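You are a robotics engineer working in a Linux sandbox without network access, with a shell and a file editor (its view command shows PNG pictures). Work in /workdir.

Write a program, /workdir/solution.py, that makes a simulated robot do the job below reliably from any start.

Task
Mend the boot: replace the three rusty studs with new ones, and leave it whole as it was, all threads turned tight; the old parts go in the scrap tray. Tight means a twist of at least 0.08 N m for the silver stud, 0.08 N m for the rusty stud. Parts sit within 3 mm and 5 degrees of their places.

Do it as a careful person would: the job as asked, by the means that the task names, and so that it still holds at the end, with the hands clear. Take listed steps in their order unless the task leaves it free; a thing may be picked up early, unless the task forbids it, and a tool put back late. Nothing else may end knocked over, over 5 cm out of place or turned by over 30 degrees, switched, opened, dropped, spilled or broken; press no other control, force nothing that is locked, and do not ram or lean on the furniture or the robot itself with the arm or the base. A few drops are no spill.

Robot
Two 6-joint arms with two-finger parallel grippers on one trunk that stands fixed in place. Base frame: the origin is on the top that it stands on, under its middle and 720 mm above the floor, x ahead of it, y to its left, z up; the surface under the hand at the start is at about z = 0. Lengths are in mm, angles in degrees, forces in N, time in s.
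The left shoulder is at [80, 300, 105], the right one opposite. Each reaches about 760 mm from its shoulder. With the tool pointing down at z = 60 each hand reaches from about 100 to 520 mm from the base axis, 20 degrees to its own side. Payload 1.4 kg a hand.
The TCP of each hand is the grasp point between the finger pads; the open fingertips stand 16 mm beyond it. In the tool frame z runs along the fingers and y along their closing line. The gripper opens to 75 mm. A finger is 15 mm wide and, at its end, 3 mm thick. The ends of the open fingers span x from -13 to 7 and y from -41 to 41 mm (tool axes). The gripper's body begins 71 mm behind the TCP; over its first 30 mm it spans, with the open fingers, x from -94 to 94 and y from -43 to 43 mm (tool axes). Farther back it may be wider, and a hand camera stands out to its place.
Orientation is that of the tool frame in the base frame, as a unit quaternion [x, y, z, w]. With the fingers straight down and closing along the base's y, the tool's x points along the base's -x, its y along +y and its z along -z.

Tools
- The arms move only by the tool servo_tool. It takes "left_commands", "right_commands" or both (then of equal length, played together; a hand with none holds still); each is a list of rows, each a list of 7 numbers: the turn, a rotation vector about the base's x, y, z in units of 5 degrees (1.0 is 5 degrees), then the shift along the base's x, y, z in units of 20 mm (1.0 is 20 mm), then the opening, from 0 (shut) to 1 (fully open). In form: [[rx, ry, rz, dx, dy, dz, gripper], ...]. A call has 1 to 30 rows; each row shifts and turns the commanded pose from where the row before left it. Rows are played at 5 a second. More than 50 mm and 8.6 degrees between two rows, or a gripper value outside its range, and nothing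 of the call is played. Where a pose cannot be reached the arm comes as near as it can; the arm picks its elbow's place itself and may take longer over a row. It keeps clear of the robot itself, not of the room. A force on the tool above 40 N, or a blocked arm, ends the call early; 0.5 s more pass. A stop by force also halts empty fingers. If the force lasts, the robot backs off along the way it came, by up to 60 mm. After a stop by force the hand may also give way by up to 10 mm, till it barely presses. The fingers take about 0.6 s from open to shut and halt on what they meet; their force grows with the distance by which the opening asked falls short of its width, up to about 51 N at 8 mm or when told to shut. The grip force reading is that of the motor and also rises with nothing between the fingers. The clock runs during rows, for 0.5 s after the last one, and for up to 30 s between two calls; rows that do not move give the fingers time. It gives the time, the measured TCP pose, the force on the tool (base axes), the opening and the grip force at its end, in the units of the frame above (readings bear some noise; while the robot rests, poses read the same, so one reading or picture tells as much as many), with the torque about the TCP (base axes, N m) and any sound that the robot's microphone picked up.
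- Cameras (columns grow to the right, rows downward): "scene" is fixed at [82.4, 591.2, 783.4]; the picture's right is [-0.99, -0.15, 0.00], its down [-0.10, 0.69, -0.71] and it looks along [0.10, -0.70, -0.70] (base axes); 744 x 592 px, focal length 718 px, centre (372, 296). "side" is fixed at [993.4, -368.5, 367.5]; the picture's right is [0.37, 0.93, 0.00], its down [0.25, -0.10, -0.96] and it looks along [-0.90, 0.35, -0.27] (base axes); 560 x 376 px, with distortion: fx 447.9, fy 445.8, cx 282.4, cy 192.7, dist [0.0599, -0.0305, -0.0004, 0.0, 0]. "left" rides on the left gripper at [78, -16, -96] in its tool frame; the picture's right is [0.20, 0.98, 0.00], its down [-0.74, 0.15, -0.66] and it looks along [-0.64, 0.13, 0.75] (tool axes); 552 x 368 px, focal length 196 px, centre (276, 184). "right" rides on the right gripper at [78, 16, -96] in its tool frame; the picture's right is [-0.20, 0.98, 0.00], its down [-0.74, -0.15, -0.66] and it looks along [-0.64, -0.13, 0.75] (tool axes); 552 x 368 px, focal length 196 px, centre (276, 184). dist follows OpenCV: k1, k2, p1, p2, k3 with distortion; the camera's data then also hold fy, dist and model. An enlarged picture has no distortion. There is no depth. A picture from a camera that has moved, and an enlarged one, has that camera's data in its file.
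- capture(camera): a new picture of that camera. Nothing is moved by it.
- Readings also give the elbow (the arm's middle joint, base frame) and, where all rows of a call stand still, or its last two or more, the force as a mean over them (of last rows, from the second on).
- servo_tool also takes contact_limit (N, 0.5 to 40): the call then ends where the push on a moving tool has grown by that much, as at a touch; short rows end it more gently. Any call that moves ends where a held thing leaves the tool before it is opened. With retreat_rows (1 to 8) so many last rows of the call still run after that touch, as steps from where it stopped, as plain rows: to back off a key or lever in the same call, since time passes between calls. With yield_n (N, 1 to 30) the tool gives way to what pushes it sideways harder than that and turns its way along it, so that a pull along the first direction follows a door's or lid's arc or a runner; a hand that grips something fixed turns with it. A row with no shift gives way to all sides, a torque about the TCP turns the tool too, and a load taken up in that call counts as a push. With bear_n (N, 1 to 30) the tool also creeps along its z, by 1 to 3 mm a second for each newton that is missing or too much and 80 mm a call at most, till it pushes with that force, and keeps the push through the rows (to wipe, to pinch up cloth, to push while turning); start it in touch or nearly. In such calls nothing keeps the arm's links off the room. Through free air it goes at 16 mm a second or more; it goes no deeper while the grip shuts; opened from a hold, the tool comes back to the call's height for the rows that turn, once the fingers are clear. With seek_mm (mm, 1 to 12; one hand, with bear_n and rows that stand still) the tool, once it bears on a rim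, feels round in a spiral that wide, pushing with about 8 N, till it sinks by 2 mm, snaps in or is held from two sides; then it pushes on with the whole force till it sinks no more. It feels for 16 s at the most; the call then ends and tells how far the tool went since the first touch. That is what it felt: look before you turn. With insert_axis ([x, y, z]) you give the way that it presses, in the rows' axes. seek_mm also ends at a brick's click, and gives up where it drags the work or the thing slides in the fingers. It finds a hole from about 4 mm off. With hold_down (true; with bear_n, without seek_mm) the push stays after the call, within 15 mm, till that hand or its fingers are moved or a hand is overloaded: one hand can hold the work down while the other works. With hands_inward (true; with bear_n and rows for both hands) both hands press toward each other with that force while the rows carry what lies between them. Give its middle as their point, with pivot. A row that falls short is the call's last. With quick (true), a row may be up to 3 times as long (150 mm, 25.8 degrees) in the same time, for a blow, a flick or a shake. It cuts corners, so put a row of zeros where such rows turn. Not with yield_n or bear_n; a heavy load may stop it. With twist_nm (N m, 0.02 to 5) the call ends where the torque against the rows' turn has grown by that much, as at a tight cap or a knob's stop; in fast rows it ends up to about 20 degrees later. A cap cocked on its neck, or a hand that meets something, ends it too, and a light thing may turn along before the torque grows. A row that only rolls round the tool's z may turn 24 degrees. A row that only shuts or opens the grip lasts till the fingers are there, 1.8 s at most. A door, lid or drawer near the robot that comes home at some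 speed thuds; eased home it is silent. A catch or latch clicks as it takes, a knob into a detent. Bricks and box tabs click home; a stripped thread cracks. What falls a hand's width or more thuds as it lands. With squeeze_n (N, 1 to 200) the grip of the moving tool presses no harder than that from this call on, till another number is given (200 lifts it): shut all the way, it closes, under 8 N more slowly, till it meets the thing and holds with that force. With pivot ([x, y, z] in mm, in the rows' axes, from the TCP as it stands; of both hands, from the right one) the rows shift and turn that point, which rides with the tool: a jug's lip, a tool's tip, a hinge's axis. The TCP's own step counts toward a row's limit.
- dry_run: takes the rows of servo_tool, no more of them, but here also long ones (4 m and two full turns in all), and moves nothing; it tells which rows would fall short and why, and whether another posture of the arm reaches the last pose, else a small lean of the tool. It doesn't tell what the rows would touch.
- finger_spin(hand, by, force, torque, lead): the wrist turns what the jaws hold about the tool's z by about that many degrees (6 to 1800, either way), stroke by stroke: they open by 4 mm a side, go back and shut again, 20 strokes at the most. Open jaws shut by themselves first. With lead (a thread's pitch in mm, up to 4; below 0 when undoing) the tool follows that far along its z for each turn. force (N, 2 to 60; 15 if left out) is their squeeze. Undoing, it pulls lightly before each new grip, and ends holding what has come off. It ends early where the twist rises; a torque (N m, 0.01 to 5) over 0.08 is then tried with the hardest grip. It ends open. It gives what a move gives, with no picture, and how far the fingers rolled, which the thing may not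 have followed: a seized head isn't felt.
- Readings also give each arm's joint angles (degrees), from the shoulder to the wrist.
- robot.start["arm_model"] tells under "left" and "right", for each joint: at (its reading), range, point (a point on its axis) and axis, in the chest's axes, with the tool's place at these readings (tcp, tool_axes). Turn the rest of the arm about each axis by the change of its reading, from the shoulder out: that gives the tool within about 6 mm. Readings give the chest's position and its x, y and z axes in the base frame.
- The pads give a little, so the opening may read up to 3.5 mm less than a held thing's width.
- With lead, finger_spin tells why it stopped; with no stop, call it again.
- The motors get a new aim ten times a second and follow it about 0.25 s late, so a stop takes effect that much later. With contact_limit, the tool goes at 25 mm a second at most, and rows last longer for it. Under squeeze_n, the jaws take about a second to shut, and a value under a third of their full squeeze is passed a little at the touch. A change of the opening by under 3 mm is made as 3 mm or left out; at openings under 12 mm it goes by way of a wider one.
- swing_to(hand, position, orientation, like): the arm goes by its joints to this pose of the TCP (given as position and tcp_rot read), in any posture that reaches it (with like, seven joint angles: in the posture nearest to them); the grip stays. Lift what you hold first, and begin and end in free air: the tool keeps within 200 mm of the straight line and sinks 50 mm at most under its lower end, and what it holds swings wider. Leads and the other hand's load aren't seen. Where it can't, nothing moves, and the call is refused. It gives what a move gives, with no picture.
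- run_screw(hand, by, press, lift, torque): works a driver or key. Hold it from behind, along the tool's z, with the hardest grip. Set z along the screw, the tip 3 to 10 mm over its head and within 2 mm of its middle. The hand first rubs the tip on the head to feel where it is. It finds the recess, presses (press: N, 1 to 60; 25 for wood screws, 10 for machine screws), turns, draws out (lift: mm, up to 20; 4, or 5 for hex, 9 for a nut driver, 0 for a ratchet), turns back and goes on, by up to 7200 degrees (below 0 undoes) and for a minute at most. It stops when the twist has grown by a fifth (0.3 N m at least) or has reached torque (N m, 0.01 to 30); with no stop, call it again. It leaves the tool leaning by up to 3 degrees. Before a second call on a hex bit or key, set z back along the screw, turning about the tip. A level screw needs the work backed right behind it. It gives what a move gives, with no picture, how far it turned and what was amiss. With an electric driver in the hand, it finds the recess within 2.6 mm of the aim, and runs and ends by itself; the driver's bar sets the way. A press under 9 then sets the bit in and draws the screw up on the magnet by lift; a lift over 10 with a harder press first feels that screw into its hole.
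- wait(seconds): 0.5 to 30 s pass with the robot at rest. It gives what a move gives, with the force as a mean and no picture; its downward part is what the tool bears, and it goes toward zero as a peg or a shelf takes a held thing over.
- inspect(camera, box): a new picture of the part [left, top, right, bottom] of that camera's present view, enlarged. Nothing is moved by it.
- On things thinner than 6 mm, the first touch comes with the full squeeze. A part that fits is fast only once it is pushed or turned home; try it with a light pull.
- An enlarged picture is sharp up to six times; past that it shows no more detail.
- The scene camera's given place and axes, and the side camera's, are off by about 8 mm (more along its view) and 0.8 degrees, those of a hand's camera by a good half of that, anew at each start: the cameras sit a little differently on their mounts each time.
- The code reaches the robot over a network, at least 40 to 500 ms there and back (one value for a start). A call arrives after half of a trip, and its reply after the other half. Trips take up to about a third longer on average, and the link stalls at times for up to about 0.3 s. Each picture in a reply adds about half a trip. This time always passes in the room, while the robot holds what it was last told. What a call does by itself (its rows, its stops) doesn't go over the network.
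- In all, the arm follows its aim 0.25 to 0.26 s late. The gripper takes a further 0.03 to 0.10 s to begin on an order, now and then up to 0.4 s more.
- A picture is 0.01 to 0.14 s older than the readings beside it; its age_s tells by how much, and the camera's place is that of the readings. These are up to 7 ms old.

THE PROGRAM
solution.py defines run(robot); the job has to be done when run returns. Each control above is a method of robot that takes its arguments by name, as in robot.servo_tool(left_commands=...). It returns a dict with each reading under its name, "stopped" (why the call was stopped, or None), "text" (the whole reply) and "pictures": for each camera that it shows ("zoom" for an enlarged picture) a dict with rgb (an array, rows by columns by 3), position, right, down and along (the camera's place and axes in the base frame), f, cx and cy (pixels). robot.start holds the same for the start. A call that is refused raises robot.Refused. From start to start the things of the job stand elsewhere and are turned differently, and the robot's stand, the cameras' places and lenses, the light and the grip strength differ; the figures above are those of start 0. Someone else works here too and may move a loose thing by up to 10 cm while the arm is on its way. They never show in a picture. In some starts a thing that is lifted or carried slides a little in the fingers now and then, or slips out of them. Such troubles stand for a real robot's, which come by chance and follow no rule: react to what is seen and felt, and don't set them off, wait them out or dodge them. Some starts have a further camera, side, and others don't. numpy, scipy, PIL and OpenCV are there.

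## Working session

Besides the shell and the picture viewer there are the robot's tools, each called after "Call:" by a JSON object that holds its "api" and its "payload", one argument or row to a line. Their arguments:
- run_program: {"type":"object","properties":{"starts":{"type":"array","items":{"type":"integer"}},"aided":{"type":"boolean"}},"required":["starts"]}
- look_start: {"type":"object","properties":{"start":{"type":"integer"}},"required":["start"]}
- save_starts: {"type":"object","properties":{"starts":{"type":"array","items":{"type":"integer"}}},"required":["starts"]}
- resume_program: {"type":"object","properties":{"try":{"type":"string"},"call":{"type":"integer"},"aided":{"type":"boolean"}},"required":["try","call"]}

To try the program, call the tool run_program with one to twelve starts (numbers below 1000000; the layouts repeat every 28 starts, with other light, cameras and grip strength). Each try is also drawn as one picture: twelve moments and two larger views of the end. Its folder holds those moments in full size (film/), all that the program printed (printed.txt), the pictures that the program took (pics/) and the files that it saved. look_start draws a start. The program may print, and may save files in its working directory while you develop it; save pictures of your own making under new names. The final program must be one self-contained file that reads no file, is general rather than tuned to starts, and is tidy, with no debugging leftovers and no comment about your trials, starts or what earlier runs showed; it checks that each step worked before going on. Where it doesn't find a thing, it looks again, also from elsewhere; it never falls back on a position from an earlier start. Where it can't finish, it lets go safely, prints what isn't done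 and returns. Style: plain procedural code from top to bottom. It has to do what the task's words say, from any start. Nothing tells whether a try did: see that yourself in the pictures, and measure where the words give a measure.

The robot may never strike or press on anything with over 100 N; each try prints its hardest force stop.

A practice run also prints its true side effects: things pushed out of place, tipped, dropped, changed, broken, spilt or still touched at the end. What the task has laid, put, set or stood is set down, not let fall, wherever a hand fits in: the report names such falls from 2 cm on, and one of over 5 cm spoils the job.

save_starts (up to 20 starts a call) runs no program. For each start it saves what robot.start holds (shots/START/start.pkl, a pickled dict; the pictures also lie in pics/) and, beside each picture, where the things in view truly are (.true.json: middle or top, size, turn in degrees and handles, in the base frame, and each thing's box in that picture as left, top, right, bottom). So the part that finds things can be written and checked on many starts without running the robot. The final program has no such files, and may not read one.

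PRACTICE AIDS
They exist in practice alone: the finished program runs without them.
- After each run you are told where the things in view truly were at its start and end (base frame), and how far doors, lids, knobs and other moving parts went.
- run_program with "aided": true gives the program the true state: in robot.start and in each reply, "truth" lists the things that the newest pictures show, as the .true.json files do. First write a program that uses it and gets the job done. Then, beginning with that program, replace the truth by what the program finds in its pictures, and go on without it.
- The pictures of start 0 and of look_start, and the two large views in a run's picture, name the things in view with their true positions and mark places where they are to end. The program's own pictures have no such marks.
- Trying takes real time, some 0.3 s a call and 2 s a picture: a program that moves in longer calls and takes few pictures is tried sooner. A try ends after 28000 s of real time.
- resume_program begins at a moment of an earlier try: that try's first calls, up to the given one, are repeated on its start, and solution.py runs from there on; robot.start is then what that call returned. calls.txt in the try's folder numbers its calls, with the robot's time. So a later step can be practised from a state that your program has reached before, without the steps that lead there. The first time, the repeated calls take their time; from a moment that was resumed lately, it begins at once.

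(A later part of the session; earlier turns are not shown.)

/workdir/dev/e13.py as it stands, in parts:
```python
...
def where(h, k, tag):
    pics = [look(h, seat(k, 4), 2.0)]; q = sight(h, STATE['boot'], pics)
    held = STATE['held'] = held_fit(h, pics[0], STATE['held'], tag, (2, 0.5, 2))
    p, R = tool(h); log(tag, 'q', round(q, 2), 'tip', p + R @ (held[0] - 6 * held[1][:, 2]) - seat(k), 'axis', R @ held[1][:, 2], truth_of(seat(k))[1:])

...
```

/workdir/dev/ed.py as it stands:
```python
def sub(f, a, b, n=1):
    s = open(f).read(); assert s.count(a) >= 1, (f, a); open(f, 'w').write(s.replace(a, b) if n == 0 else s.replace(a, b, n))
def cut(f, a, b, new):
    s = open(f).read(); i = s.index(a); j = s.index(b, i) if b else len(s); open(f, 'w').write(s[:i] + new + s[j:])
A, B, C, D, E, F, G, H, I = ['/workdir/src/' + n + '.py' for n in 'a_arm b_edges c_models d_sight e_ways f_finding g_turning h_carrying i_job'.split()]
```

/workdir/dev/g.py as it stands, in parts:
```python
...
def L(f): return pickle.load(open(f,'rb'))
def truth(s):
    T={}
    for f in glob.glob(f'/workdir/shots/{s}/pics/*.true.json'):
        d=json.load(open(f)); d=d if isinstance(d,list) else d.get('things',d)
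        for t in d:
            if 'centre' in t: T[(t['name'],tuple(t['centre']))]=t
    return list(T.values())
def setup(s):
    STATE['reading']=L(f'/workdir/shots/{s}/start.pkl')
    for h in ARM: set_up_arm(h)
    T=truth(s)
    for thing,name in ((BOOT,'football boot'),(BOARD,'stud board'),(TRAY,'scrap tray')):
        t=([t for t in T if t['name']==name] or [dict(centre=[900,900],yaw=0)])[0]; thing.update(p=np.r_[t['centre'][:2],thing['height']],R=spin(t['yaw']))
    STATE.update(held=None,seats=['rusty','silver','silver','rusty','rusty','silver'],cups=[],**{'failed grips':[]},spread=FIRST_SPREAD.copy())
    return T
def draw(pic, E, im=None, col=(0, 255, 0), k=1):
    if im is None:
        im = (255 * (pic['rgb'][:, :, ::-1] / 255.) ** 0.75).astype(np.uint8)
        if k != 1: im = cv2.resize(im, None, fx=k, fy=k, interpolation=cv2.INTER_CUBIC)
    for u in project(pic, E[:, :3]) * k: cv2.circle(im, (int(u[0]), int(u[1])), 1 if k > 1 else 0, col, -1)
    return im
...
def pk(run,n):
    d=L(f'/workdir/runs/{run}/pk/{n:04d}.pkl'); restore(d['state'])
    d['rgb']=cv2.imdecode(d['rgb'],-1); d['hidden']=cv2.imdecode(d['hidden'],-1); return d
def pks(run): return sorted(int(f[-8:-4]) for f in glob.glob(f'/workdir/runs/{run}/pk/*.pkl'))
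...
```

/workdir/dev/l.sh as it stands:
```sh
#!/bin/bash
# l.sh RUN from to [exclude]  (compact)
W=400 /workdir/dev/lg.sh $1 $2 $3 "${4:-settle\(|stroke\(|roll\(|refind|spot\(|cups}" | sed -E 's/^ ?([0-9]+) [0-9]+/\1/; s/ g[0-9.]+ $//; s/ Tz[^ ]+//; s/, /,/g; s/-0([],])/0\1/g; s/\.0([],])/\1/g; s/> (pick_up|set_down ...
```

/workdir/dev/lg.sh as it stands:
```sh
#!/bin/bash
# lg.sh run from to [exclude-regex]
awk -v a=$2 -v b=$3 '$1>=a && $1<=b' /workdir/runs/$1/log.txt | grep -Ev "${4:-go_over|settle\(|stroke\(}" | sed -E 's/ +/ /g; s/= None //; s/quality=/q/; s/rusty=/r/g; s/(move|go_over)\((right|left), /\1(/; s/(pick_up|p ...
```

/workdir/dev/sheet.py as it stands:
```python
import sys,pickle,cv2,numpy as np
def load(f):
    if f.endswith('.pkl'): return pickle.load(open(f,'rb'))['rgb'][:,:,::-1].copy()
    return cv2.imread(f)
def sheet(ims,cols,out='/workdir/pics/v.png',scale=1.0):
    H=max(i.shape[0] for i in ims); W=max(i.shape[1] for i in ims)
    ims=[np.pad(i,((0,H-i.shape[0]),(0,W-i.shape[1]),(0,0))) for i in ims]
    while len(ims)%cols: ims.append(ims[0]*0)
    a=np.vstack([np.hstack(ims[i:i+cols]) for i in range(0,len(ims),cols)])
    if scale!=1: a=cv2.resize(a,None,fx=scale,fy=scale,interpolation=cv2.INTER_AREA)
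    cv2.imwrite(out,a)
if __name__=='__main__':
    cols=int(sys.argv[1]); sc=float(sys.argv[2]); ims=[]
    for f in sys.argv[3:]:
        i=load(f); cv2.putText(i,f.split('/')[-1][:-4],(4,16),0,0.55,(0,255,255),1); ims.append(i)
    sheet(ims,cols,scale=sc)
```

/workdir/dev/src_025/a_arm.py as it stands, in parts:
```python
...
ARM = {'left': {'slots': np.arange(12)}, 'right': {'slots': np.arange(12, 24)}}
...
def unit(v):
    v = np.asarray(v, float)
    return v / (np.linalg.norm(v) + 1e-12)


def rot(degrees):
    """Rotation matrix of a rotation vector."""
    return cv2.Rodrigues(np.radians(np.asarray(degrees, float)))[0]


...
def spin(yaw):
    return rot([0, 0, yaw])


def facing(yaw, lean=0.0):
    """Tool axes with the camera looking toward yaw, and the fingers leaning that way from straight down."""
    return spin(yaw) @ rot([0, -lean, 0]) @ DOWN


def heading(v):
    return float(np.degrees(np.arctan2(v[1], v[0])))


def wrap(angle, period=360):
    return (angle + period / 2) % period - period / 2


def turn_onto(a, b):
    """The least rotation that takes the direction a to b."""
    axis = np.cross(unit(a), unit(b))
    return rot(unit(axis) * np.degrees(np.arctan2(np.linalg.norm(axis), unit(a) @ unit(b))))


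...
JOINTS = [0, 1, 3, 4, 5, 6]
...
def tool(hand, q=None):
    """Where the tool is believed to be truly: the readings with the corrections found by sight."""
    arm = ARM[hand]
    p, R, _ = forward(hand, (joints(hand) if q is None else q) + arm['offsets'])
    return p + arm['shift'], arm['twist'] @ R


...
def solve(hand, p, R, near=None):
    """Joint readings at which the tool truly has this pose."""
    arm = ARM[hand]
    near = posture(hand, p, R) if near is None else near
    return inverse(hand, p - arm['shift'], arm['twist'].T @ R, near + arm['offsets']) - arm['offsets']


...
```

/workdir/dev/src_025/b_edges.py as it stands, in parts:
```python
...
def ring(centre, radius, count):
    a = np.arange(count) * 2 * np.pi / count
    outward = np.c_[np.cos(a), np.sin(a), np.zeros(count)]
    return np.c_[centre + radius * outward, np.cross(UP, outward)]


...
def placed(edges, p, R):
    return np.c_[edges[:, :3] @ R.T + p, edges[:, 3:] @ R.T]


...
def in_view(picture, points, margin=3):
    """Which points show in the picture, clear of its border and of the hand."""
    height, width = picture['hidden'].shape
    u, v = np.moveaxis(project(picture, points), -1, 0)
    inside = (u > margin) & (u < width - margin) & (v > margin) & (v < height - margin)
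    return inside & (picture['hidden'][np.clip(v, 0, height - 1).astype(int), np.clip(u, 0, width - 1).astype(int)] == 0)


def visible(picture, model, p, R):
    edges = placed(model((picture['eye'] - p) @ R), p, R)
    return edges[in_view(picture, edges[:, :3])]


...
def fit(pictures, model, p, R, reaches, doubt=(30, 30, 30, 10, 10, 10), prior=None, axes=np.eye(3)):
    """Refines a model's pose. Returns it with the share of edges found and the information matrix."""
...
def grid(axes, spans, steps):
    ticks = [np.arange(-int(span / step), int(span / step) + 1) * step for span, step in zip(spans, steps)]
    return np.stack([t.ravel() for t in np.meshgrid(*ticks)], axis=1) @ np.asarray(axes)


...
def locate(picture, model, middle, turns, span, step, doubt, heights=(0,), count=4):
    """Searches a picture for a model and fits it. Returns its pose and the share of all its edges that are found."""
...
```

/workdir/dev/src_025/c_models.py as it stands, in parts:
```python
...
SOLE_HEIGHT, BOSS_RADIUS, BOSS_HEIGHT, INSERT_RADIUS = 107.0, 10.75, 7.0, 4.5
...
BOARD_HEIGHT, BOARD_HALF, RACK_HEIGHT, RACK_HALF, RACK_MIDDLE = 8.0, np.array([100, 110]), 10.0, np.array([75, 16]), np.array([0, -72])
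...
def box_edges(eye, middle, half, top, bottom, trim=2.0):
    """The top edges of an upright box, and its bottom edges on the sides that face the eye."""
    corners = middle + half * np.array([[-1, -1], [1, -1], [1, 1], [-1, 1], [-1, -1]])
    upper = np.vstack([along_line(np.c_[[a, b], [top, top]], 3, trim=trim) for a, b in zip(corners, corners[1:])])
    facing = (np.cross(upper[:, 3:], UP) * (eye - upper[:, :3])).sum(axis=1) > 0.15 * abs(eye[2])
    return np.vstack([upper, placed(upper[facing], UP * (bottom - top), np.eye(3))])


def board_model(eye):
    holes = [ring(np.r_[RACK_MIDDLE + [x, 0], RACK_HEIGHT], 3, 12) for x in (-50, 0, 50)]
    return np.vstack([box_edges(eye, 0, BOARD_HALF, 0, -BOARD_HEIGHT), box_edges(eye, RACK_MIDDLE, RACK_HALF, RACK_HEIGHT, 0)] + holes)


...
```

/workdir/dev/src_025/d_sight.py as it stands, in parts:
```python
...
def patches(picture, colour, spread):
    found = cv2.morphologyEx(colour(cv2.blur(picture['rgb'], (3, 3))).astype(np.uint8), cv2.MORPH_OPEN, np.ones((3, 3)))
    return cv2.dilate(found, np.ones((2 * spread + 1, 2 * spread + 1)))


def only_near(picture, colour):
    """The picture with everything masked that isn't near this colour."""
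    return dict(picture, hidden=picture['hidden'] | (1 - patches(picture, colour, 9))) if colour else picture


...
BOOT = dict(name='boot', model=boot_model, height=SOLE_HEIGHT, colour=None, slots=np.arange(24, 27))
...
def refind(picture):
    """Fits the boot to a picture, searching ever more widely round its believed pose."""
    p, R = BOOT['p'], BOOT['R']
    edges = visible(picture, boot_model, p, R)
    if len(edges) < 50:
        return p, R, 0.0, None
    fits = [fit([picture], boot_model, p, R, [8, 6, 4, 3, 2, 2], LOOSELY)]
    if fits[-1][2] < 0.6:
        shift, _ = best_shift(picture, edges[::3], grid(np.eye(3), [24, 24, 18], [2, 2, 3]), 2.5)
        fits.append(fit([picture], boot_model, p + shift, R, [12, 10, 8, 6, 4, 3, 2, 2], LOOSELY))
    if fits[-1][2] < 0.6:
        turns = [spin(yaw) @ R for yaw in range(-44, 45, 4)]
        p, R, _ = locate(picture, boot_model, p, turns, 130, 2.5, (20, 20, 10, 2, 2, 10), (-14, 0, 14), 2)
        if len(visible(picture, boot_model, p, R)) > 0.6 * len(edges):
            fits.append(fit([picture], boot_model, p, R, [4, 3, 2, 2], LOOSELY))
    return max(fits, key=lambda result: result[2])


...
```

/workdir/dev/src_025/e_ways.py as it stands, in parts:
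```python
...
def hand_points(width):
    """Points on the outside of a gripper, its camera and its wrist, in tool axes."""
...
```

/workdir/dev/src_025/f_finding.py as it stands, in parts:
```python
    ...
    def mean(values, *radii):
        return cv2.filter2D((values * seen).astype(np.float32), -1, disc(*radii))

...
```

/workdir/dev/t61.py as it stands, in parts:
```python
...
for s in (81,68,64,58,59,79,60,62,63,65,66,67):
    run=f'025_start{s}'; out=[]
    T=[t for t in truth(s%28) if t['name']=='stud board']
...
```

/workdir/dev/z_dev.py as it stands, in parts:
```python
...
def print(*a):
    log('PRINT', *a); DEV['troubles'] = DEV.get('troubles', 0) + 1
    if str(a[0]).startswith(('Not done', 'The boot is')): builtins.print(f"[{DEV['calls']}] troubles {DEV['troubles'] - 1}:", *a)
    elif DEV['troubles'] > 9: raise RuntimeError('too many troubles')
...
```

```bash
cd /workdir/dev; cat > t64.py <<'E'
from g import *
from scipy.optimize import minimize
setup(0)
S=L('probe_s.pkl'); S=[s for i,s in enumerate(S) if i%10 in (1,4,7,9)]
y=np.array([s[2] for s in S]); Pp=np.array([s[0] for s in S]); Rr=np.array([s[1] for s in S])
m=ARM['right']['model']; print(m['point']+ARM['right']['chest'])
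def pts(q):
    R,t,out=np.eye(3),ARM['right']['chest'],[]
    for i,j in enumerate(JOINTS):
        ax,pt=R@unit(m['axis'][j]),R@m['point'][j]+t; out.append(pt)
        T=rot(ax*(q[i]-m['at'][j])); R,t=T@R,T@(t-pt)+pt
    return out
Q=np.array([solve('right',p,R) for p,R in zip(Pp,Rr)]); Jp=np.array([pts(q) for q in Q])
pickle.dump((y,Pp,Rr,Q,Jp),open('probe_q.pkl','wb'))
def seg(P,a,b):
    d=b-a; t=np.clip(((P-a)*d).sum(-1)/((d*d).sum(-1)+1e-9),0,1); return np.linalg.norm(P-a-t[...,None]*d,axis=-1)
H={'cam':[[82,0,-110]],'tip':[[0,0,0],[0,0,-40]],'back':[[-80,0,-80]],'axis':[[-44,0,z] for z in (-70,-100,-130,-160,-190)]}
B={'foot':(np.array([60,-300,0.]),np.array([60,-300,60.])),'sh':(Jp[:,1][:,None],Jp[:,1][:,None]),'upper':(Jp[:,1][:,None],Jp[:,2][:,None]),'mast':(np.array([0,0,0.]),np.array([0,0,900.])),'bar':(np.array([20,-300,0.]),np.array([20,300,0.]))}
F={}
for h,v in H.items():
    W=Pp[:,None]+np.einsum('nij,kj->nki',Rr,np.array(v,float))
    for b,(a,c) in B.items(): F[h,b]=seg(W,a,c).min(1)
left=np.ones(len(y),bool)
for it in range(7):
    best=None
    for k,f in F.items():
        o=np.argsort(f[left]); yy=y[left][o]; gain=np.cumsum(np.where(yy,1,-2)); i=gain.argmax()
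        if best is None or gain[i]>best[0]: best=(gain[i],k,f[left][o][i],yy[:i+1].sum(),(~yy[:i+1]).sum())
    print(best); left&=F[best[1]]>best[2]
print('left bad',y[left].sum(),'of',y.sum())
for i in np.where(left&y)[0][::8][:20]: print(Pp[i],S[i][3]['b'].__round__(),round(S[i][3]['yaw']-S[i][3]['b']),S[i][3]['lean'],S[i][3]['side'],Q[i])
E
python3 t64.py 2>&1 | tail -50
```

```text
[[  60.1 -300.1   64.1]
 [  80.1 -299.9  105. ]
 [  80.1 -299.9  105. ]
 [ 195.8 -299.   342.3]
 [ 447.4 -297.1  359.8]
 [ 485.5 -296.8  285. ]
 [ 445.3 -296.7  250.5]]
(np.int64(352), ('tip', 'foot'), np.float64(104.42403755896692), np.int64(446), np.int64(47))
(np.int64(95), ('axis', 'sh'), np.float64(91.73212371970692), np.int64(117), np.int64(11))
(np.int64(84), ('cam', 'upper'), np.float64(50.689472214776956), np.int64(98), np.int64(7))
(np.int64(12), ('axis', 'bar'), np.float64(111.08313343082767), np.int64(24), np.int64(6))
(np.int64(11), ('tip', 'sh'), np.float64(82.86561241098207), np.int64(13), np.int64(1))
(np.int64(6), ('back', 'sh'), np.float64(86.74157063451875), np.int64(6), np.int64(0))
(np.int64(5), ('tip', 'bar'), np.float64(83.65096621603243), np.int64(5), np.int64(0))
left bad 170 of 879
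[ 139.67 -413.33   60.  ] -55 -101 -46 0 [-108.13    3.24  141.09   70.6    57.91   37.25]
[ 132.62 -178.14   30.  ] 59 30 25 0 [ 51.68 -42.79 153.39  49.22  74.93 -35.26]
[ 196.5 -390.1   60. ] -33 20 15 0 [-33.49 -28.32 139.76  54.4   85.02 -18.96]
[170.39 -92.28  60.  ] 62 72 -46 -15 [ 93.46  22.93 115.97  71.52 129.63 -29.32]
[ 177.2  -252.52   30.  ] 22 33 -15 0 [ 35.33  -4.74 136.17  62.73  95.02 -19.14]
[ 178.64 -224.01   90.  ] 33 3 15 15 [ 15.6  -30.65 135.06  66.28  70.85 -18.42]
[ 129.98 -201.64   10.  ] 55 41 15 0 [ 54.45 -37.07 154.86  50.77  80.23 -39.97]
[ 203.29 -263.59   60.  ] 14 25 15 0 [ 14.21 -32.36 141.62  57.1   83.73 -24.2 ]
[ 121.43 -182.39   30.  ] 62 23 0 0 [ 68.07 -18.39 141.91  56.49  89.99 -17.11]
[ 139.3  -459.94   30.  ] -64 32 25 -15 [-54.13 -40.62 155.14  36.6   94.13 -23.52]
[ 185.74 -306.51   30.  ] -3 31 0 0 [  5.07 -20.81 143.43  57.39  89.99 -23.44]
[  99.97 -418.41   10.  ] -71 121 -46 15 [ -9.21  13.44 149.27  57.56 119.5  -48.24]
[ 230.25 -342.65   30.  ] -14 24 15 0 [-14.12 -23.18 143.97  45.48  83.92 -23.4 ]
[ 207.98 -357.33   10.  ] -21 -143 -15 -15 [-57.27 -17.93 152.62  55.52  71.3  105.67]
[ 155.32 -382.15   30.  ] -41 -99 -46 0 [-96.31   9.01 144.56  63.28  60.22  33.54]
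[ 151.08 -239.49   30.  ] 34 14 -15 15 [ 28.39  -2.56 136.07  65.82  81.08 -21.17]
[ 146.   -176.31   10.  ] 55 23 25 15 [ 34.86 -25.87 151.97  45.06  62.1  -40.64]
[ 198.87 -325.59   10.  ] -10 37 15 0 [-10.55 -30.74 152.42  46.22  81.07 -35.86]
[ 131.53 -162.31   90.  ] 63 -11 15 15 [ 46.2  -31.2  135.58  61.8   73.75  -3.66]
[ 113.8  -408.56   30.  ] -64 -47 15 0 [-63.47 -37.77 150.4   57.12 101.    46.55]
```

```bash
cd /workdir/dev; cat > t65.py <<'E'
from g import *
from scipy.optimize import minimize
setup(0)
y,Pp,Rr,Q,Jp=L('probe_q.pkl')
pts=hand_points(31)
W=Pp[:,None]+np.einsum('nij,kj->nki',Rr,pts)
def f0(W): return np.maximum(np.hypot(W[...,0]-60,W[...,1]+300)-60,2*(W[...,2]-170)).min(-1)
def fm(W): return (np.hypot(W[...,0],W[...,1])-32).min(-1)
f=np.minimum(f0(W),fm(W))
for a,b in ((0,5),(5,10),(10,15),(15,25),(25,40),(40,60),(60,999)): 
    k=(f>a)&(f<=b); print(a,b,k.sum(),y[k].sum())
def pose(p,yw,z):
    R=facing(yw); return np.array(p),turn_onto(R[:,2],np.array(z))@R
for p,R in (pose([154.5,-466.1,26],-187,[0.24,-0.1,-0.97]),pose([122.2,-420.4,24],-156,[0.56,0.25,-0.79])):
    print(f0(p+pts@R.T),solve('right',p,R), np.linalg.norm(p+R@[-44,0,-100]-Jp[0,0]))
k=(f>5)&y
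def seg(P,a,b):
    d=b-a; t=np.clip(((P-a)*d).sum(-1)/((d*d).sum(-1)+1e-9),0,1); return np.linalg.norm(P-a-t[...,None]*d,axis=-1)
ok=f>5
# greedy search of sphere-vs-capsule pairs
Bd={'foot':(np.array([60,-300,0.]),np.array([60,-300,60.])),'foot0':(np.array([60,-300,0.]),np.array([60,-300,1.])),'sh':(Jp[:,1],Jp[:,1]),'upper':(Jp[:,1],Jp[:,2]),'fore':(Jp[:,2],Jp[:,3]),'mast':(np.array([0,0,0.]),np.array([0,0,900.])),'bar':(np.array([0,-300,0.]),np.array([0,300,0.])),'bar60':(np.array([60,-400,0.]),np.array([60,400,0.])),'plate':(np.array([60,-400,0.]),np.array([60,-200,0.]))}
C=grid(np.eye(3),[140,80,120],[20,20,20])+[0,0,-100]
left=ok.copy()
for it in range(5):
    best=None
    for c in C:
        Wc=Pp+Rr@c
        for b,(a,e) in Bd.items():
            d=seg(Wc,a,e)[left]; o=np.argsort(d); yy=y[left][o]; gain=np.cumsum(np.where(yy,1,-0.7)); i=gain.argmax()
            if best is None or gain[i]>best[0]: best=(gain[i],b,c,d[o][i],yy[:i+1].sum(),(~yy[:i+1]).sum())
    print(best); left&=seg(Pp+Rr@best[2],*Bd[best[1]])>best[3]; print(' left bad',y[left].sum(),'of',left.sum())
E
python3 t65.py 2>&1 | tail -50
```

```text
0 5 116 32
5 10 130 19
10 15 148 30
15 25 256 24
25 40 372 16
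40 60 523 0
60 999 1116 0
44.29393710434081 [-85.14 -26.75 151.83  47.88  76.71 102.68] 161.0077000390352
36.35193561575058 [-109.62    4.32  143.28   60.61   63.67   39.66] 161.91470454895898
(np.float64(34.800000000000004), 'plate', array([-20.,   0., -20.]), np.float64(84.24749339968287), np.int64(46), np.int64(16))
 left bad 43 of 2483
(np.float64(17.0), 'upper', array([  60.,   20., -100.]), np.float64(61.53149558615775), np.int64(17), np.int64(0))
 left bad 26 of 2466
(np.float64(12.800000000000002), 'plate', array([-120.,    0.,  -60.]), np.float64(56.53702555916073), np.int64(17), np.int64(6))
 left bad 9 of 2443
(np.float64(2.3), 'plate', array([-20.,   0.,  20.]), np.float64(63.25071110960303), np.int64(3), np.int64(1))
 left bad 6 of 2439
(np.float64(2.0), 'bar', array([100., -80., -40.]), np.float64(22.813389239816956), np.int64(2), np.int64(0))
 left bad 4 of 2437
```

```bash
cd /workdir; W=200 dev/l.sh 025_start60 522 560 "ODD|refind|spot\(|roll\(|stroke\(" | cut -c1-200 | head -48; echo; W=200 dev/l.sh 025_start63 543 575 "ODD|refind|spot\(|roll\(|stroke\(|move\(" | cut -c1-200 | head -24
```

```text
522 go_over([264.4,-279.4,71.5],<y-237 z[0.1,-0.1,-0.99]>) -> r [263,-279.6,71.5] <y-237 z[0.1,-0.09,-0.99]> F[0.3,0.7,0.9] w19.8
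522 > set_down
523 move([264.4,-279.4,44.5],<y-237 z[0.1,-0.1,-0.99]>) -> r [264.7,-279.4,44.7] <y-237 z[0.1,-0.1,-0.99]> F[-0.8,-0.3,0.8] w19.8
524 move([264.4,-279.4,39.5],<y-237 z[0.1,-0.1,-0.99]>) -> r [263.5,-279.1,38.1] <y-237 z[0.1,-0.1,-0.99]> F[1,0.1,0.1] w19.8
525 move([264.4,-279.4,36],<y-237 z[0.1,-0.1,-0.99]>) -> r [264.4,-279.7,35.4] <y-237 z[0.1,-0.1,-0.99]> F[-0.4,0.2,0.6] w19.8
526 move([264.4,-279.4,32.5],<y-237 z[0.1,-0.1,-0.99]>) -> r [264.6,-278.4,33.7] <y-236 z[0.1,-0.1,-0.99]> F[-0.1,-0.5,4.4] w19.8
527 move([264.4,-279.4,29],<y-237 z[0.1,-0.1,-0.99]>) -> r [265.4,-279.2,32.5] <y-237 z[0.11,-0.1,-0.99]> F[0,-0.1,7.3] w18.6
528 move([264.4,-279.4,25.5],<y-237 z[0.1,-0.1,-0.99]>) -> r [265.5,-278.6,32.1] <y-237 z[0.11,-0.1,-0.99]> F[-2,0.5,8.7] w18.6
529 move([265.5,-278.6,31.1],<y-237 z[0.1,-0.1,-0.99]>) -> r [265.9,-278.3,32.6] <y-236 z[0.11,-0.1,-0.99]> F[-2.9,-1.5,-1.8] w18.6
531 move([265.9,-278.6,58.3],<y-237 z[0.11,-0.1,-0.99]>) -> r [265.9,-278.7,58.1] <y-236 z[0.11,-0.1,-0.99]> F[0.3,1.2,-1.2] w29.6
531 < set_down = ([268,-280.9,22.8],<y-223 z[-0.73,0.68,0.05]>) 
532 lying_stud = {p=[268,-280.9,24.2] R=<y-237 z[-0.54,0.84,0]> q0.58 high=-2.32 rFalse} TRUE silver [266,-275,27] yaw33.0 tilt90 z[14,39] 
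532 < lay_down = {p=[268,-280.9,24.2] R=<y-237 z[-0.54,0.84,0]> rFalse laid=True q0.58 high=-2.32 drift=[0,0,-2.3]} 
532 > pick_up
532 plan_grip = ([263.4,-273.8,33.4],<y-238 z[0.33,-0.52,-0.79]>,31.00) 
534 go_over([263.4,-273.8,73.4],<y-238 z[0.33,-0.52,-0.79]>) -> r [261.9,-272.9,72.6] <y-238 z[0.32,-0.52,-0.79]> F[0.5,0.3,2.5] w29.6
535 lying_stud = {p=[267.6,-282.6,26.4] R=<y-235 z[-0.58,0.82,-0.04]> q0.48 high=-0.24 rFalse} TRUE silver [266,-275,27] yaw33.0 tilt90 z[14,39] 
535 plan_grip = ([262.5,-275.4,35.4],<y-235 z[0.37,-0.53,-0.77]>,31.00) 
536 move([262.5,-275.4,55.4],<y-235 z[0.37,-0.53,-0.77]>) -> r [262.4,-274.7,55] <y-235 z[0.37,-0.53,-0.76]> F[-0.4,-0.5,1.1] w29.6
537 lying_stud = {p=[267.4,-281.9,26] R=<y-235 z[-0.57,0.82,-0.06]> q0.48 high=-0.77 rFalse} TRUE silver [266,-275,27] yaw33.0 tilt90 z[14,39] 
537 plan_grip = ([262.4,-274.7,34.9],<y-235 z[0.37,-0.53,-0.77]>,31.00) 
539 move([262.4,-274.7,48.9],<y-235 z[0.37,-0.53,-0.77]>) -> r [263.2,-274.3,49.3] <y-235 z[0.37,-0.53,-0.77]> F[0,0.6,1.6] w29.6
539 settle(right,[267.2,-281.5,38.9],<y-235 z[0.37,-0.53,-0.77]>,[0,0,13],1.30,3) -> r [263.2,-274.3,49.3] <y-235 z[0.37,-0.53,-0.77]> F[0,0.6,1.6] w29.6
540 STOP stopped in row 4 (right hand): the arm was blocked (hand on something outside); the commanded pose is now the measured one
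540 PRINT put_in: stopped in row 4 (right hand): the arm was blocked (hand on something outside); the commanded pose is now the measured one
540 > put_in(3)
540 > find_loose()
541 go_over([200,-300,181],<y0 z[0,0,-1]>) -> r [200.8,-301.4,182.9] <y1 z[0.19,0,-0.98]> F[0.7,0.3,1.7] w29.6
542 cups ([312.5,-473.3,93.7])
543 lying_stud = {p=[246.9,-636.8,8.7] R=<y-228 z[-0.44,0.5,0.74]> q0.24 high=-0.77 rFalse} TRUE none cpu2
544 lying_stud = {p=[421.6,-56.6,8.7] R=<y46 z[0.5,0.58,-0.65]> q0.15 high=-3.40 rFalse} TRUE none 
545 lying_stud = {p=[272.9,-277.3,26.7] R=<y-242 z[-0.48,0.88,0.02]> q0.54 high=0.13 rFalse} TRUE silver [268,-274,27] yaw29.0 tilt90 z[14,39] 
546 go_over([253,-279.4,181],<y6 z[0,0,-1]>) -> r [252.4,-280,180.5] <y6 z[0.08,0.01,-1]> F[-0.3,-0.5,-0.8] w29.6
547 cups ([311.8,-471.6,93.6])
548 lying_stud = {p=[271.5,-276.3,27.2] R=<y-242 z[-0.47,0.88,-0.01]> q0.47 high=0.65 rFalse} TRUE silver [268,-274,27] yaw29.0 tilt90 z[14,39] cpu2
548 < find_loose = {p=[271.5,-276.3,27.2] R=<y-242 z[-0.47,0.88,-0.01]> q0.47 high=0.65 rFalse drift=[0,0,0.6]} 
548 > pick_up
548 plan_grip = ([271,-275.5,38.1],<y-62 z[0,0,-1]>,31) 
550 go_over([271,-275.5,78.1],<y-62 z[0,0,-1]>) -> r [271.2,-276,77.9] <y-63 z[0,0,-1]> F[1.1,-0.5,2.6] w29.6
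551 lying_stud = {p=[272,-275.5,26.4] R=<y-242 z[-0.46,0.89,-0.05]> q0.57 high=-0.29 rFalse} TRUE silver [268,-274,27] yaw29.0 tilt90 z[14,39] 
551 plan_grip = ([271.6,-274.6,37.2],<y-62 z[0,0,-1]>,31) 
552 move([271.6,-274.6,57.2],<y-62 z[0,0,-1]>) -> r [271,-274.3,57.4] <y-62 z[0,0,-1]> F[-0.3,-0.2,1.4] w29.6
553 lying_stud = {p=[269.9,-275.5,24.8] R=<y-242 z[-0.46,0.89,-0.04]> q0.59 high=-1.93 rFalse} TRUE silver [268,-274,27] yaw29.0 tilt90 z[14,39] 
553 plan_grip = ([269.4,-274.6,35.6],<y-62 z[0,0,-1]>,31) 
555 move([269.4,-274.6,49.6],<y-62 z[0,0,-1]>) -> r [268.3,-275.2,49.6] <y-63 z[0,0,-1]> F[0.4,-0.5,1.3] w29.6
555 settle(right,[269.4,-274.6,36.6],<y-62 z[0,0,-1]>,[0,0,13],1.30,3) -> r [268.3,-275.2,49.6] <y-63 z[0,0,-1]> F[0.4,-0.5,1.3] w29.6
556 move([269.4,-274.6,35.6],<y-62 z[0,0,-1]>) -> r [269.3,-273.9,36.1] <y-62 z[0,0,-1]> F[-0.1,0.3,0.7] w29.6
557 shut(right,25) = 18.60 -> r [268.7,-274.1,34.5] <y-62 z[0,0,-1]> F[0.4,-0.5,1.2] w18.6

543 go_over([268.5,-320.4,73.6],<y-246 z[0.24,-0.54,-0.8]>) -> r [268.8,-321.8,73.1] <y-246 z[0.23,-0.54,-0.81]> F[-0.2,-0.8,2.2] w30.8
544 lying_stud = {p=[275.1,-330.9,22.6] R=<y-244 z[-0.4,0.92,0.03]> q0.49 high=-3.97 rFalse} TRUE silver [277,-324,27] yaw-155.0 tilt90 z[18,35] 
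544 plan_grip = ([271.8,-323.4,32.1],<y-246 z[0.24,-0.55,-0.8]>,31.00) 
546 lying_stud = {p=[274.5,-331.8,24.9] R=<y-249 z[-0.4,0.92,-0.02]> q0.64 high=-1.71 rFalse} TRUE silver [277,-324,27] yaw-155.0 tilt90 z[18,35] 
546 plan_grip = ([271.2,-324.3,34.3],<y-246 z[0.24,-0.54,-0.8]>,31.00) 
548 settle(right,[274.3,-331.4,37.9],<y-246 z[0.24,-0.54,-0.8]>,[0,0,13],1.30,3) -> r [271.6,-324.5,48.3] <y-246 z[0.24,-0.55,-0.8]> F[-0.4,-0.7,2.1] w30.8
550 shut(right,25) = 18.50 -> r [270.1,-323.9,31.3] <y-246 z[0.23,-0.55,-0.8]> F[0.5,0.7,2.4] w18.5
552 measure_held() = pic ([2.6,0.1,10.3],<y-43 z[-0.82,0,-0.57]>) world ([273.2,-331,49.1],<y-249 z[-0.4,0.92,-0.03]>)TRUE silver [277,-324,51] yaw-156.0 tilt90 z[42,59] 
552 plan_standing(3) = <y48 z[0.55,0.61,-0.57]> 
552 > stand_in_hole(3)
553 go_over([207.9,19.1,181],<y65 z[0,0,-1]>) -> r [205.1,19,182.4] <y65 z[0.06,0.13,-0.99]> F[-0.8,-1.9,-1.7] w18.5
555 measure_held() = pic ([2.1,0.1,10.6],<y-42 z[-0.84,0,-0.55]>) world ([204.8,18.6,172.9],<y-247 z[0.31,0.68,0.66]>)TRUE silver [202,23,174] yaw156.0 tilt45 z[159,188] 
555 plan_standing(3) 
555 PRINT put_in: the stud sits badly in the fingers
555 > put_in(3)
555 plan_standing(3) 
555 > lay_down()
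556 go_over([197.9,-324.3,181],<y-10 z[0,0,-1]>) -> r [198,-322.7,180.1] <y-10 z[0.15,-0.03,-0.99]> F[1,0.3,0.4] w18.5
557 cups ([308.1,-474.1,92.4])
558 measure_held() = pic ([2.1,0.1,10.7],<y-43 z[-0.83,0,-0.55]>) world ([197.6,-322.6,169.2],<y38 z[0.73,-0.13,0.67]>)TRUE silver [199,-321,171] yaw81.0 tilt45 z[156,186] 
558 plan_laying(list15,([238.3,-623.3,13],[97.3,-543.8,13],[94.3,-515.3,13],[410.8,-63.8,13],[245.8,-186.8,13],[239.8,-549.8,13],[380.8,-474.8,13],[311.8,-548.3,13])) = ([267.2,-332.7,34.9],<y-140 z[0
559 go_over([267.2,-332.7,69.9],<y-140 z[0.39,0.33,-0.86]>) -> r [267.7,-334.6,68.8] <y-140 z[0.38,0.33,-0.87]> F[1.2,0.3,1] w18.5
559 > set_down
566 < set_down = ([273.8,-323.1,26.2],<y-134 z[-0.75,-0.65,0.06]>) 
```

```bash
cd /workdir; W=200 dev/l.sh 025_start58 476 500 "ODD|refind|spot\(|roll\(|stroke\(|move\(" | cut -c1-200 | head -30; W=200 dev/l.sh 025_start64 1 983 "ODD|refind|spot\(|roll\(|stroke\(|move\(|settle|shut|go_over|lying|measure|plan_|set_down|cups|view_tray|begin_str|seated|< |comes" | cut -c1-60 | tr '\n' ';' | sed -E 's/ +/ /g'
```

```text
476 measure_held() = pic ([-0.7,-1.8,13.5],<y-130 z[0.46,0.79,-0.4]>) world ([233.6,-154.8,33.9],<y-139 z[-0.75,-0.64,0.16]>)TRUE silver [247,-156,34] yaw-31.0 tilt80 z[19,49] 
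476 plan_standing(3) 
476 > lay_down()
477 go_over([197.9,-324.3,181],<y-10 z[0,0,-1]>) -> r [201.2,-322.7,181] <y-10 z[0.05,-0.01,-1]> F[0.5,0.1,0.5] w21.4
478 cups ([297.1,-471.7,94])
479 measure_held() = pic ([-0.7,-1.7,13.6],<y-130 z[0.46,0.79,-0.41]>) world ([202.3,-324.7,167.5],<y-241 z[-0.34,0.86,0.38]>)TRUE silver [214,-324,167] yaw-92.0 tilt68 z[153,182] 
479 plan_laying(list14,([229.2,-623,13],[88.2,-545,13],[85.2,-516.5,13],[400.2,-59,13],[292.2,-330.5,13],[320.7,-615.5,13],[227.7,-551,13])) = ([249,-329.2,41],<y-260 z[0.06,0.05,-1]>) 
480 go_over([249,-329.2,76],<y-260 z[0.06,0.05,-1]>) -> r [246.3,-331.1,77] <y-262 z[0.04,0.05,-1]> F[-0.8,0.3,1.9] w21.4
480 > set_down
487 < set_down = ([250.4,-327.6,28.5],<y-132 z[-0.72,-0.6,0.34]>) 
488 lying_stud = {p=[236.2,-333.4,19] R=<y2 z[1,0.05,-0.03]> q0.38 high=-7.58 rFalse} TRUE none cpu2
488 < lay_down = {p=[236.2,-333.4,19] R=<y2 z[1,0.05,-0.03]> rFalse laid=True q0.38 high=-7.58 drift=[0,0,-7.6]} 
488 > pick_up
488 plan_grip = ([244.7,-333,28.3],<y3 z[-0.61,-0.03,-0.79]>,31.00) 
490 go_over([244.7,-333,68.3],<y3 z[-0.61,-0.03,-0.79]>) -> r [245.6,-331.7,66.8] <y3 z[-0.6,-0.05,-0.8]> F[-3.4,0.5,0.2] w32.5
491 lying_stud = {p=[216.1,-353.8,19.7] R=<y-2 z[0.99,0.05,-0.16]> q0.08 high=2.54 rFalse} TRUE none 
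491 PRINT put_in: a stud is not where it was seen
491 > put_in(3)
491 > find_loose()
492 go_over([200,-300,181],<y0 z[0,0,-1]>) -> r [199.3,-299.1,181.8] <y-1 z[0.03,0,-1]> F[0.2,0.1,1.8] w32.5
493 cups ([298.4,-468.6,94.5])
494 lying_stud = {p=[191.4,-380.4,9.7] R=<y39 z[0.77,0.63,0.02]> q0.44 high=1.13 rFalse} TRUE silver [205,-384,9] yaw-51.0 tilt90 z[0,17] 
495 go_over([174.3,-369.9,181],<y-31 z[0,0,-1]>) -> r [175.3,-369,181.2] <y-31 z[0.04,-0.03,-1]> F[0.6,-0.1,0.4] w32.5
496 cups ([298.6,-470.8,96.1])
497 lying_stud = {p=[193,-382.2,10] R=<y40 z[0.77,0.64,0.05]> q0.51 high=1.33 rFalse} TRUE silver [205,-384,9] yaw-51.0 tilt90 z[0,17] 
497 < find_loose = {p=[193,-382.2,10] R=<y40 z[0.77,0.64,0.05]> q0.51 high=1.33 rFalse drift=[0,0,1.3]} 
497 > pick_up
497 plan_grip = ([193.8,-381.6,20.8],<y-140 z[0,0,-1]>,31) 
499 go_over([193.8,-381.6,60.8],<y-140 z[0,0,-1]>) -> r [192.7,-382.2,59.3] <y-141 z[-0.02,0.01,-1]> F[-0.9,-0.2,0.9] w32.5
500 lying_stud = {p=[190.9,-381.9,10.7] R=<y38 z[0.78,0.62,-0.03]> q0.59 high=2.06 rFalse} TRUE silver [205,-384,9] yaw-51.0 tilt90 z[0,17] 
1 calibrate_camera(left) = True ;2 calibrate_camera(right) = True ;2 > find(boot);6 > find(board);8 > find(scrap tray);11 > take_out(0);11 > unscrew(0);98 > draw_out(0);111 > put_in_tray();125 > gather_scrap(1);127 > take_out(3);127 > unscrew(3);266 > draw_out(3);279 > put_in_tray();293 > gather_scrap(2);295 > take_out(4);295 > unscrew(4);416 > put_in_tray();430 > gather_scrap(3);432 > put_in(0);432 > find_loose();438 > pick_up;449 > lay_down();461 > pick_up;472 > stand_in_hole(0);510 > screw_in(0);584 > holds_twist(plan);600 > put_in(3);600 > find_loose();609 > pick_up;621 > lay_down();633 > pick_up;644 > stand_in_hole(3);668 > screw_in(3);805 > holds_twist(plan);820 > put_in(4);820 > find_loose();828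 > pick_up;840 > lay_down();852 > pick_up;864 > stand_in_hole(4);886 > screw_in(4);965 > holds_twist(plan);980 > gather_scrap(3);982 > clear_hands();983 PRINT The boot is mended.;983 END real 2060 cpu 70;
```

```bash
cd /workdir/dev; cat > p2.py <<'E'
from ed import *
sub(D,"""    if fits[-1][2] < 0.6:
        turns =""","""    if fits[-1][2] < 0.6 and picture['eye'][2] > SOLE_HEIGHT + 60:
        turns =""")
sub(C,"""def board_model(eye):
    holes = [ring(np.r_[RACK_MIDDLE + [x, 0], RACK_HEIGHT], 3, 12) for x in (-50, 0, 50)]
    return np.vstack([box_edges(eye, 0, BOARD_HALF, 0, -BOARD_HEIGHT), box_edges(eye, RACK_MIDDLE, RACK_HALF, RACK_HEIGHT, 0)] + holes)
""","""def rack_model(eye):
    holes = [ring(np.r_[RACK_MIDDLE + [x, 0], RACK_HEIGHT], 3, 12) for x in (-50, 0, 50)]
    return np.vstack([box_edges(eye, RACK_MIDDLE, RACK_HALF, RACK_HEIGHT, 0)] + holes)


def board_model(eye):
    return np.vstack([box_edges(eye, 0, BOARD_HALF, 0, -BOARD_HEIGHT), rack_model(eye)])
""")
E
python3 p2.py; cat > t62.py <<'E'
from g import *
for s in [int(a) for a in sys.argv[1:]]:
    run=f'025_start{s}'; out=[]
    T=[t for t in truth(s%28) if t['name']=='stud board']; yaw=T[0]['yaw'] if T else -90
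    for n in pks(run):
        d=L(f'/workdir/runs/{run}/pk/{n:04d}.pkl')
        if d['hand']!='right' or d['f']>300 : continue
        d=pk(run,n)
        if tool('right')[0][2]<165 or tool('right')[0][1]>-150: continue
        c=T[0]['centre'] if T else [335,-464]
        pic=only_near(d,is_tan); pic['hidden']|=patches(pic,is_green,4)
        p,R,qq=locate(pic,board_model,np.r_[c[:2],8.],[spin(yaw+f+a) for a in range(-8,9,4) for f in (0,180)],60,2.5,(20,20,4,1.5,1.5,10),(-8,0,8),2)
        if qq<0.5: continue
        if abs(wrap(heading(R[:,0])-yaw))>90: R=R@spin(180)
        q=[]
        for f in (0,180):
            Rr=R@spin(f); E=placed(rack_model((pic['eye']-p)@Rr),p,Rr)
            q.append(fit([pic],rack_model,p,Rr,[4,3,2],(3,3,3,1,1,1))[2]*in_view(pic,E[:,:3]).mean())
        out.append(f'{n}:{q[0]:.2f}/{q[1]:.2f}')
        if len(out)>13: break
    print(s,' '.join(out),flush=True)
E
(OMP_NUM_THREADS=1 python3 t62.py 59 79 62 81 68 64 > /tmp/a.txt 2>&1 &  OMP_NUM_THREADS=1 python3 t62.py 58 60 63 65 66 67 > /tmp/b.txt 2>&1; wait); sleep 5; cat /tmp/a.txt /tmp/b.txt | cut -c1-260; cat > t66.py <<'E'
from g import *
ims=[]
for run,n in (('025_start81',481),('025_start59',696)):
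    d=pk(run,n); r=refind(d); print(r[2],r[0]-BOOT['p'],d['eye'])
    ims.append(draw(d,visible(d,boot_model,r[0],r[1])))
cv2.imwrite('/workdir/pics/v.png',np.hstack(ims))
E
python3 t66.py; grep -h "refind" ../runs/025_start*/log.txt | sed -E 's/.*q(0\.[0-9]).*/\1/' | sort | uniq -c
```

```text
59 12:0.73/0.00 14:0.74/0.00 15:0.75/0.00 315:0.73/0.00 318:0.73/0.00 332:0.62/0.00 485:0.74/0.00 488:0.65/0.00 502:0.62/0.00 635:0.73/0.00 653:0.60/0.00
79 10:0.83/0.00 12:0.81/0.00 13:0.82/0.00 293:0.81/0.00 310:0.83/0.00 333:0.81/0.00 351:0.85/0.00 366:0.83/0.00 369:0.81/0.00 385:0.84/0.00 518:0.81/0.00 521:0.52/0.00 535:0.81/0.00 560:0.83/0.00
62 10:0.74/0.00 12:0.74/0.00 13:0.74/0.00 340:0.73/0.00 358:0.60/0.00 500:0.73/0.00 503:0.78/0.00 519:0.69/0.00 687:0.70/0.00 691:0.73/0.00 705:0.61/0.00
81 10:0.80/0.00 12:0.79/0.00 13:0.78/0.00 114:0.35/0.00 182:0.38/0.00 195:0.34/0.00 282:0.34/0.00 295:0.35/0.00 297:0.77/0.00 300:0.41/0.00 315:0.79/0.00 443:0.78/0.00 446:0.77/0.00
68 12:0.63/0.00 14:0.63/0.00 15:0.62/0.00 377:0.71/0.00 380:0.72/0.00 394:0.61/0.00 418:0.60/0.00 442:0.60/0.00 588:0.69/0.00 591:0.64/0.00 605:0.60/0.00 629:0.60/0.00 842:0.73/0.00
64 8:0.82/0.00 10:0.81/0.00 11:0.82/0.00 434:0.79/0.00 437:0.74/0.00 451:0.77/0.00 603:0.76/0.00 608:0.75/0.00 623:0.77/0.00 822:0.77/0.00 827:0.78/0.00 842:0.76/0.00
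58 8:0.85/0.04 10:0.82/0.03 11:0.82/0.03 305:0.84/0.03 310:0.81/0.03 324:0.83/0.01 454:0.85/0.04 461:0.41/0.01 478:0.84/0.01 493:0.83/0.04 496:0.86/0.04 511:0.85/0.01 633:0.83/0.03 641:0.88/0.01
60 12:0.83/0.03 14:0.81/0.04 15:0.81/0.04 341:0.82/0.03 344:0.80/0.03 359:0.81/0.03 502:0.81/0.04 505:0.29/0.03 520:0.82/0.03 542:0.80/0.03 547:0.82/0.00 561:0.81/0.04 697:0.82/0.03 702:0.82/0.00
63 12:0.82/0.00 14:0.82/0.00 15:0.82/0.00 353:0.80/0.00 356:0.77/0.00 371:0.78/0.00 510:0.80/0.00 530:0.79/0.00 557:0.79/0.00 581:0.79/0.00 766:0.78/0.00 772:0.81/0.00 787:0.78/0.00
65 12:0.79/0.00 14:0.78/0.00 15:0.78/0.00 307:0.81/0.00 310:0.76/0.00 324:0.78/0.00 459:0.81/0.00 477:0.78/0.00 623:0.77/0.00 641:0.78/0.00
66 12:0.89/0.00 14:0.87/0.00 15:0.86/0.00 299:0.86/0.00 316:0.89/0.00 454:0.88/0.00 471:0.88/0.00 606:0.86/0.00 613:0.79/0.00 627:0.88/0.00 651:0.88/0.00
67 10:0.77/0.17 12:0.81/0.16 13:0.81/0.17 322:0.81/0.10 326:0.68/0.03 340:0.80/0.17 346:0.78/0.16 352:0.83/0.17 358:0.81/0.17 364:0.82/0.17 370:0.81/0.17 376:0.82/0.16 382:0.81/0.16 388:0.76/0.15
0.5991280550789799 [-1.11  0.44  0.04] [ 157.41 -225.45  118.6 ]
0.5918586787676638 [ 1.93  0.59 -0.74] [ 112.91 -139.1   115.91]
      2     p, R, quality, information = refind(picture)
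      2     r = _refind(picture)
      2   File "solution.py", line 1764, in refind
      2   File "solution.py", line 720, in refind
    255 0.6
    837 0.7
    173 0.8
```

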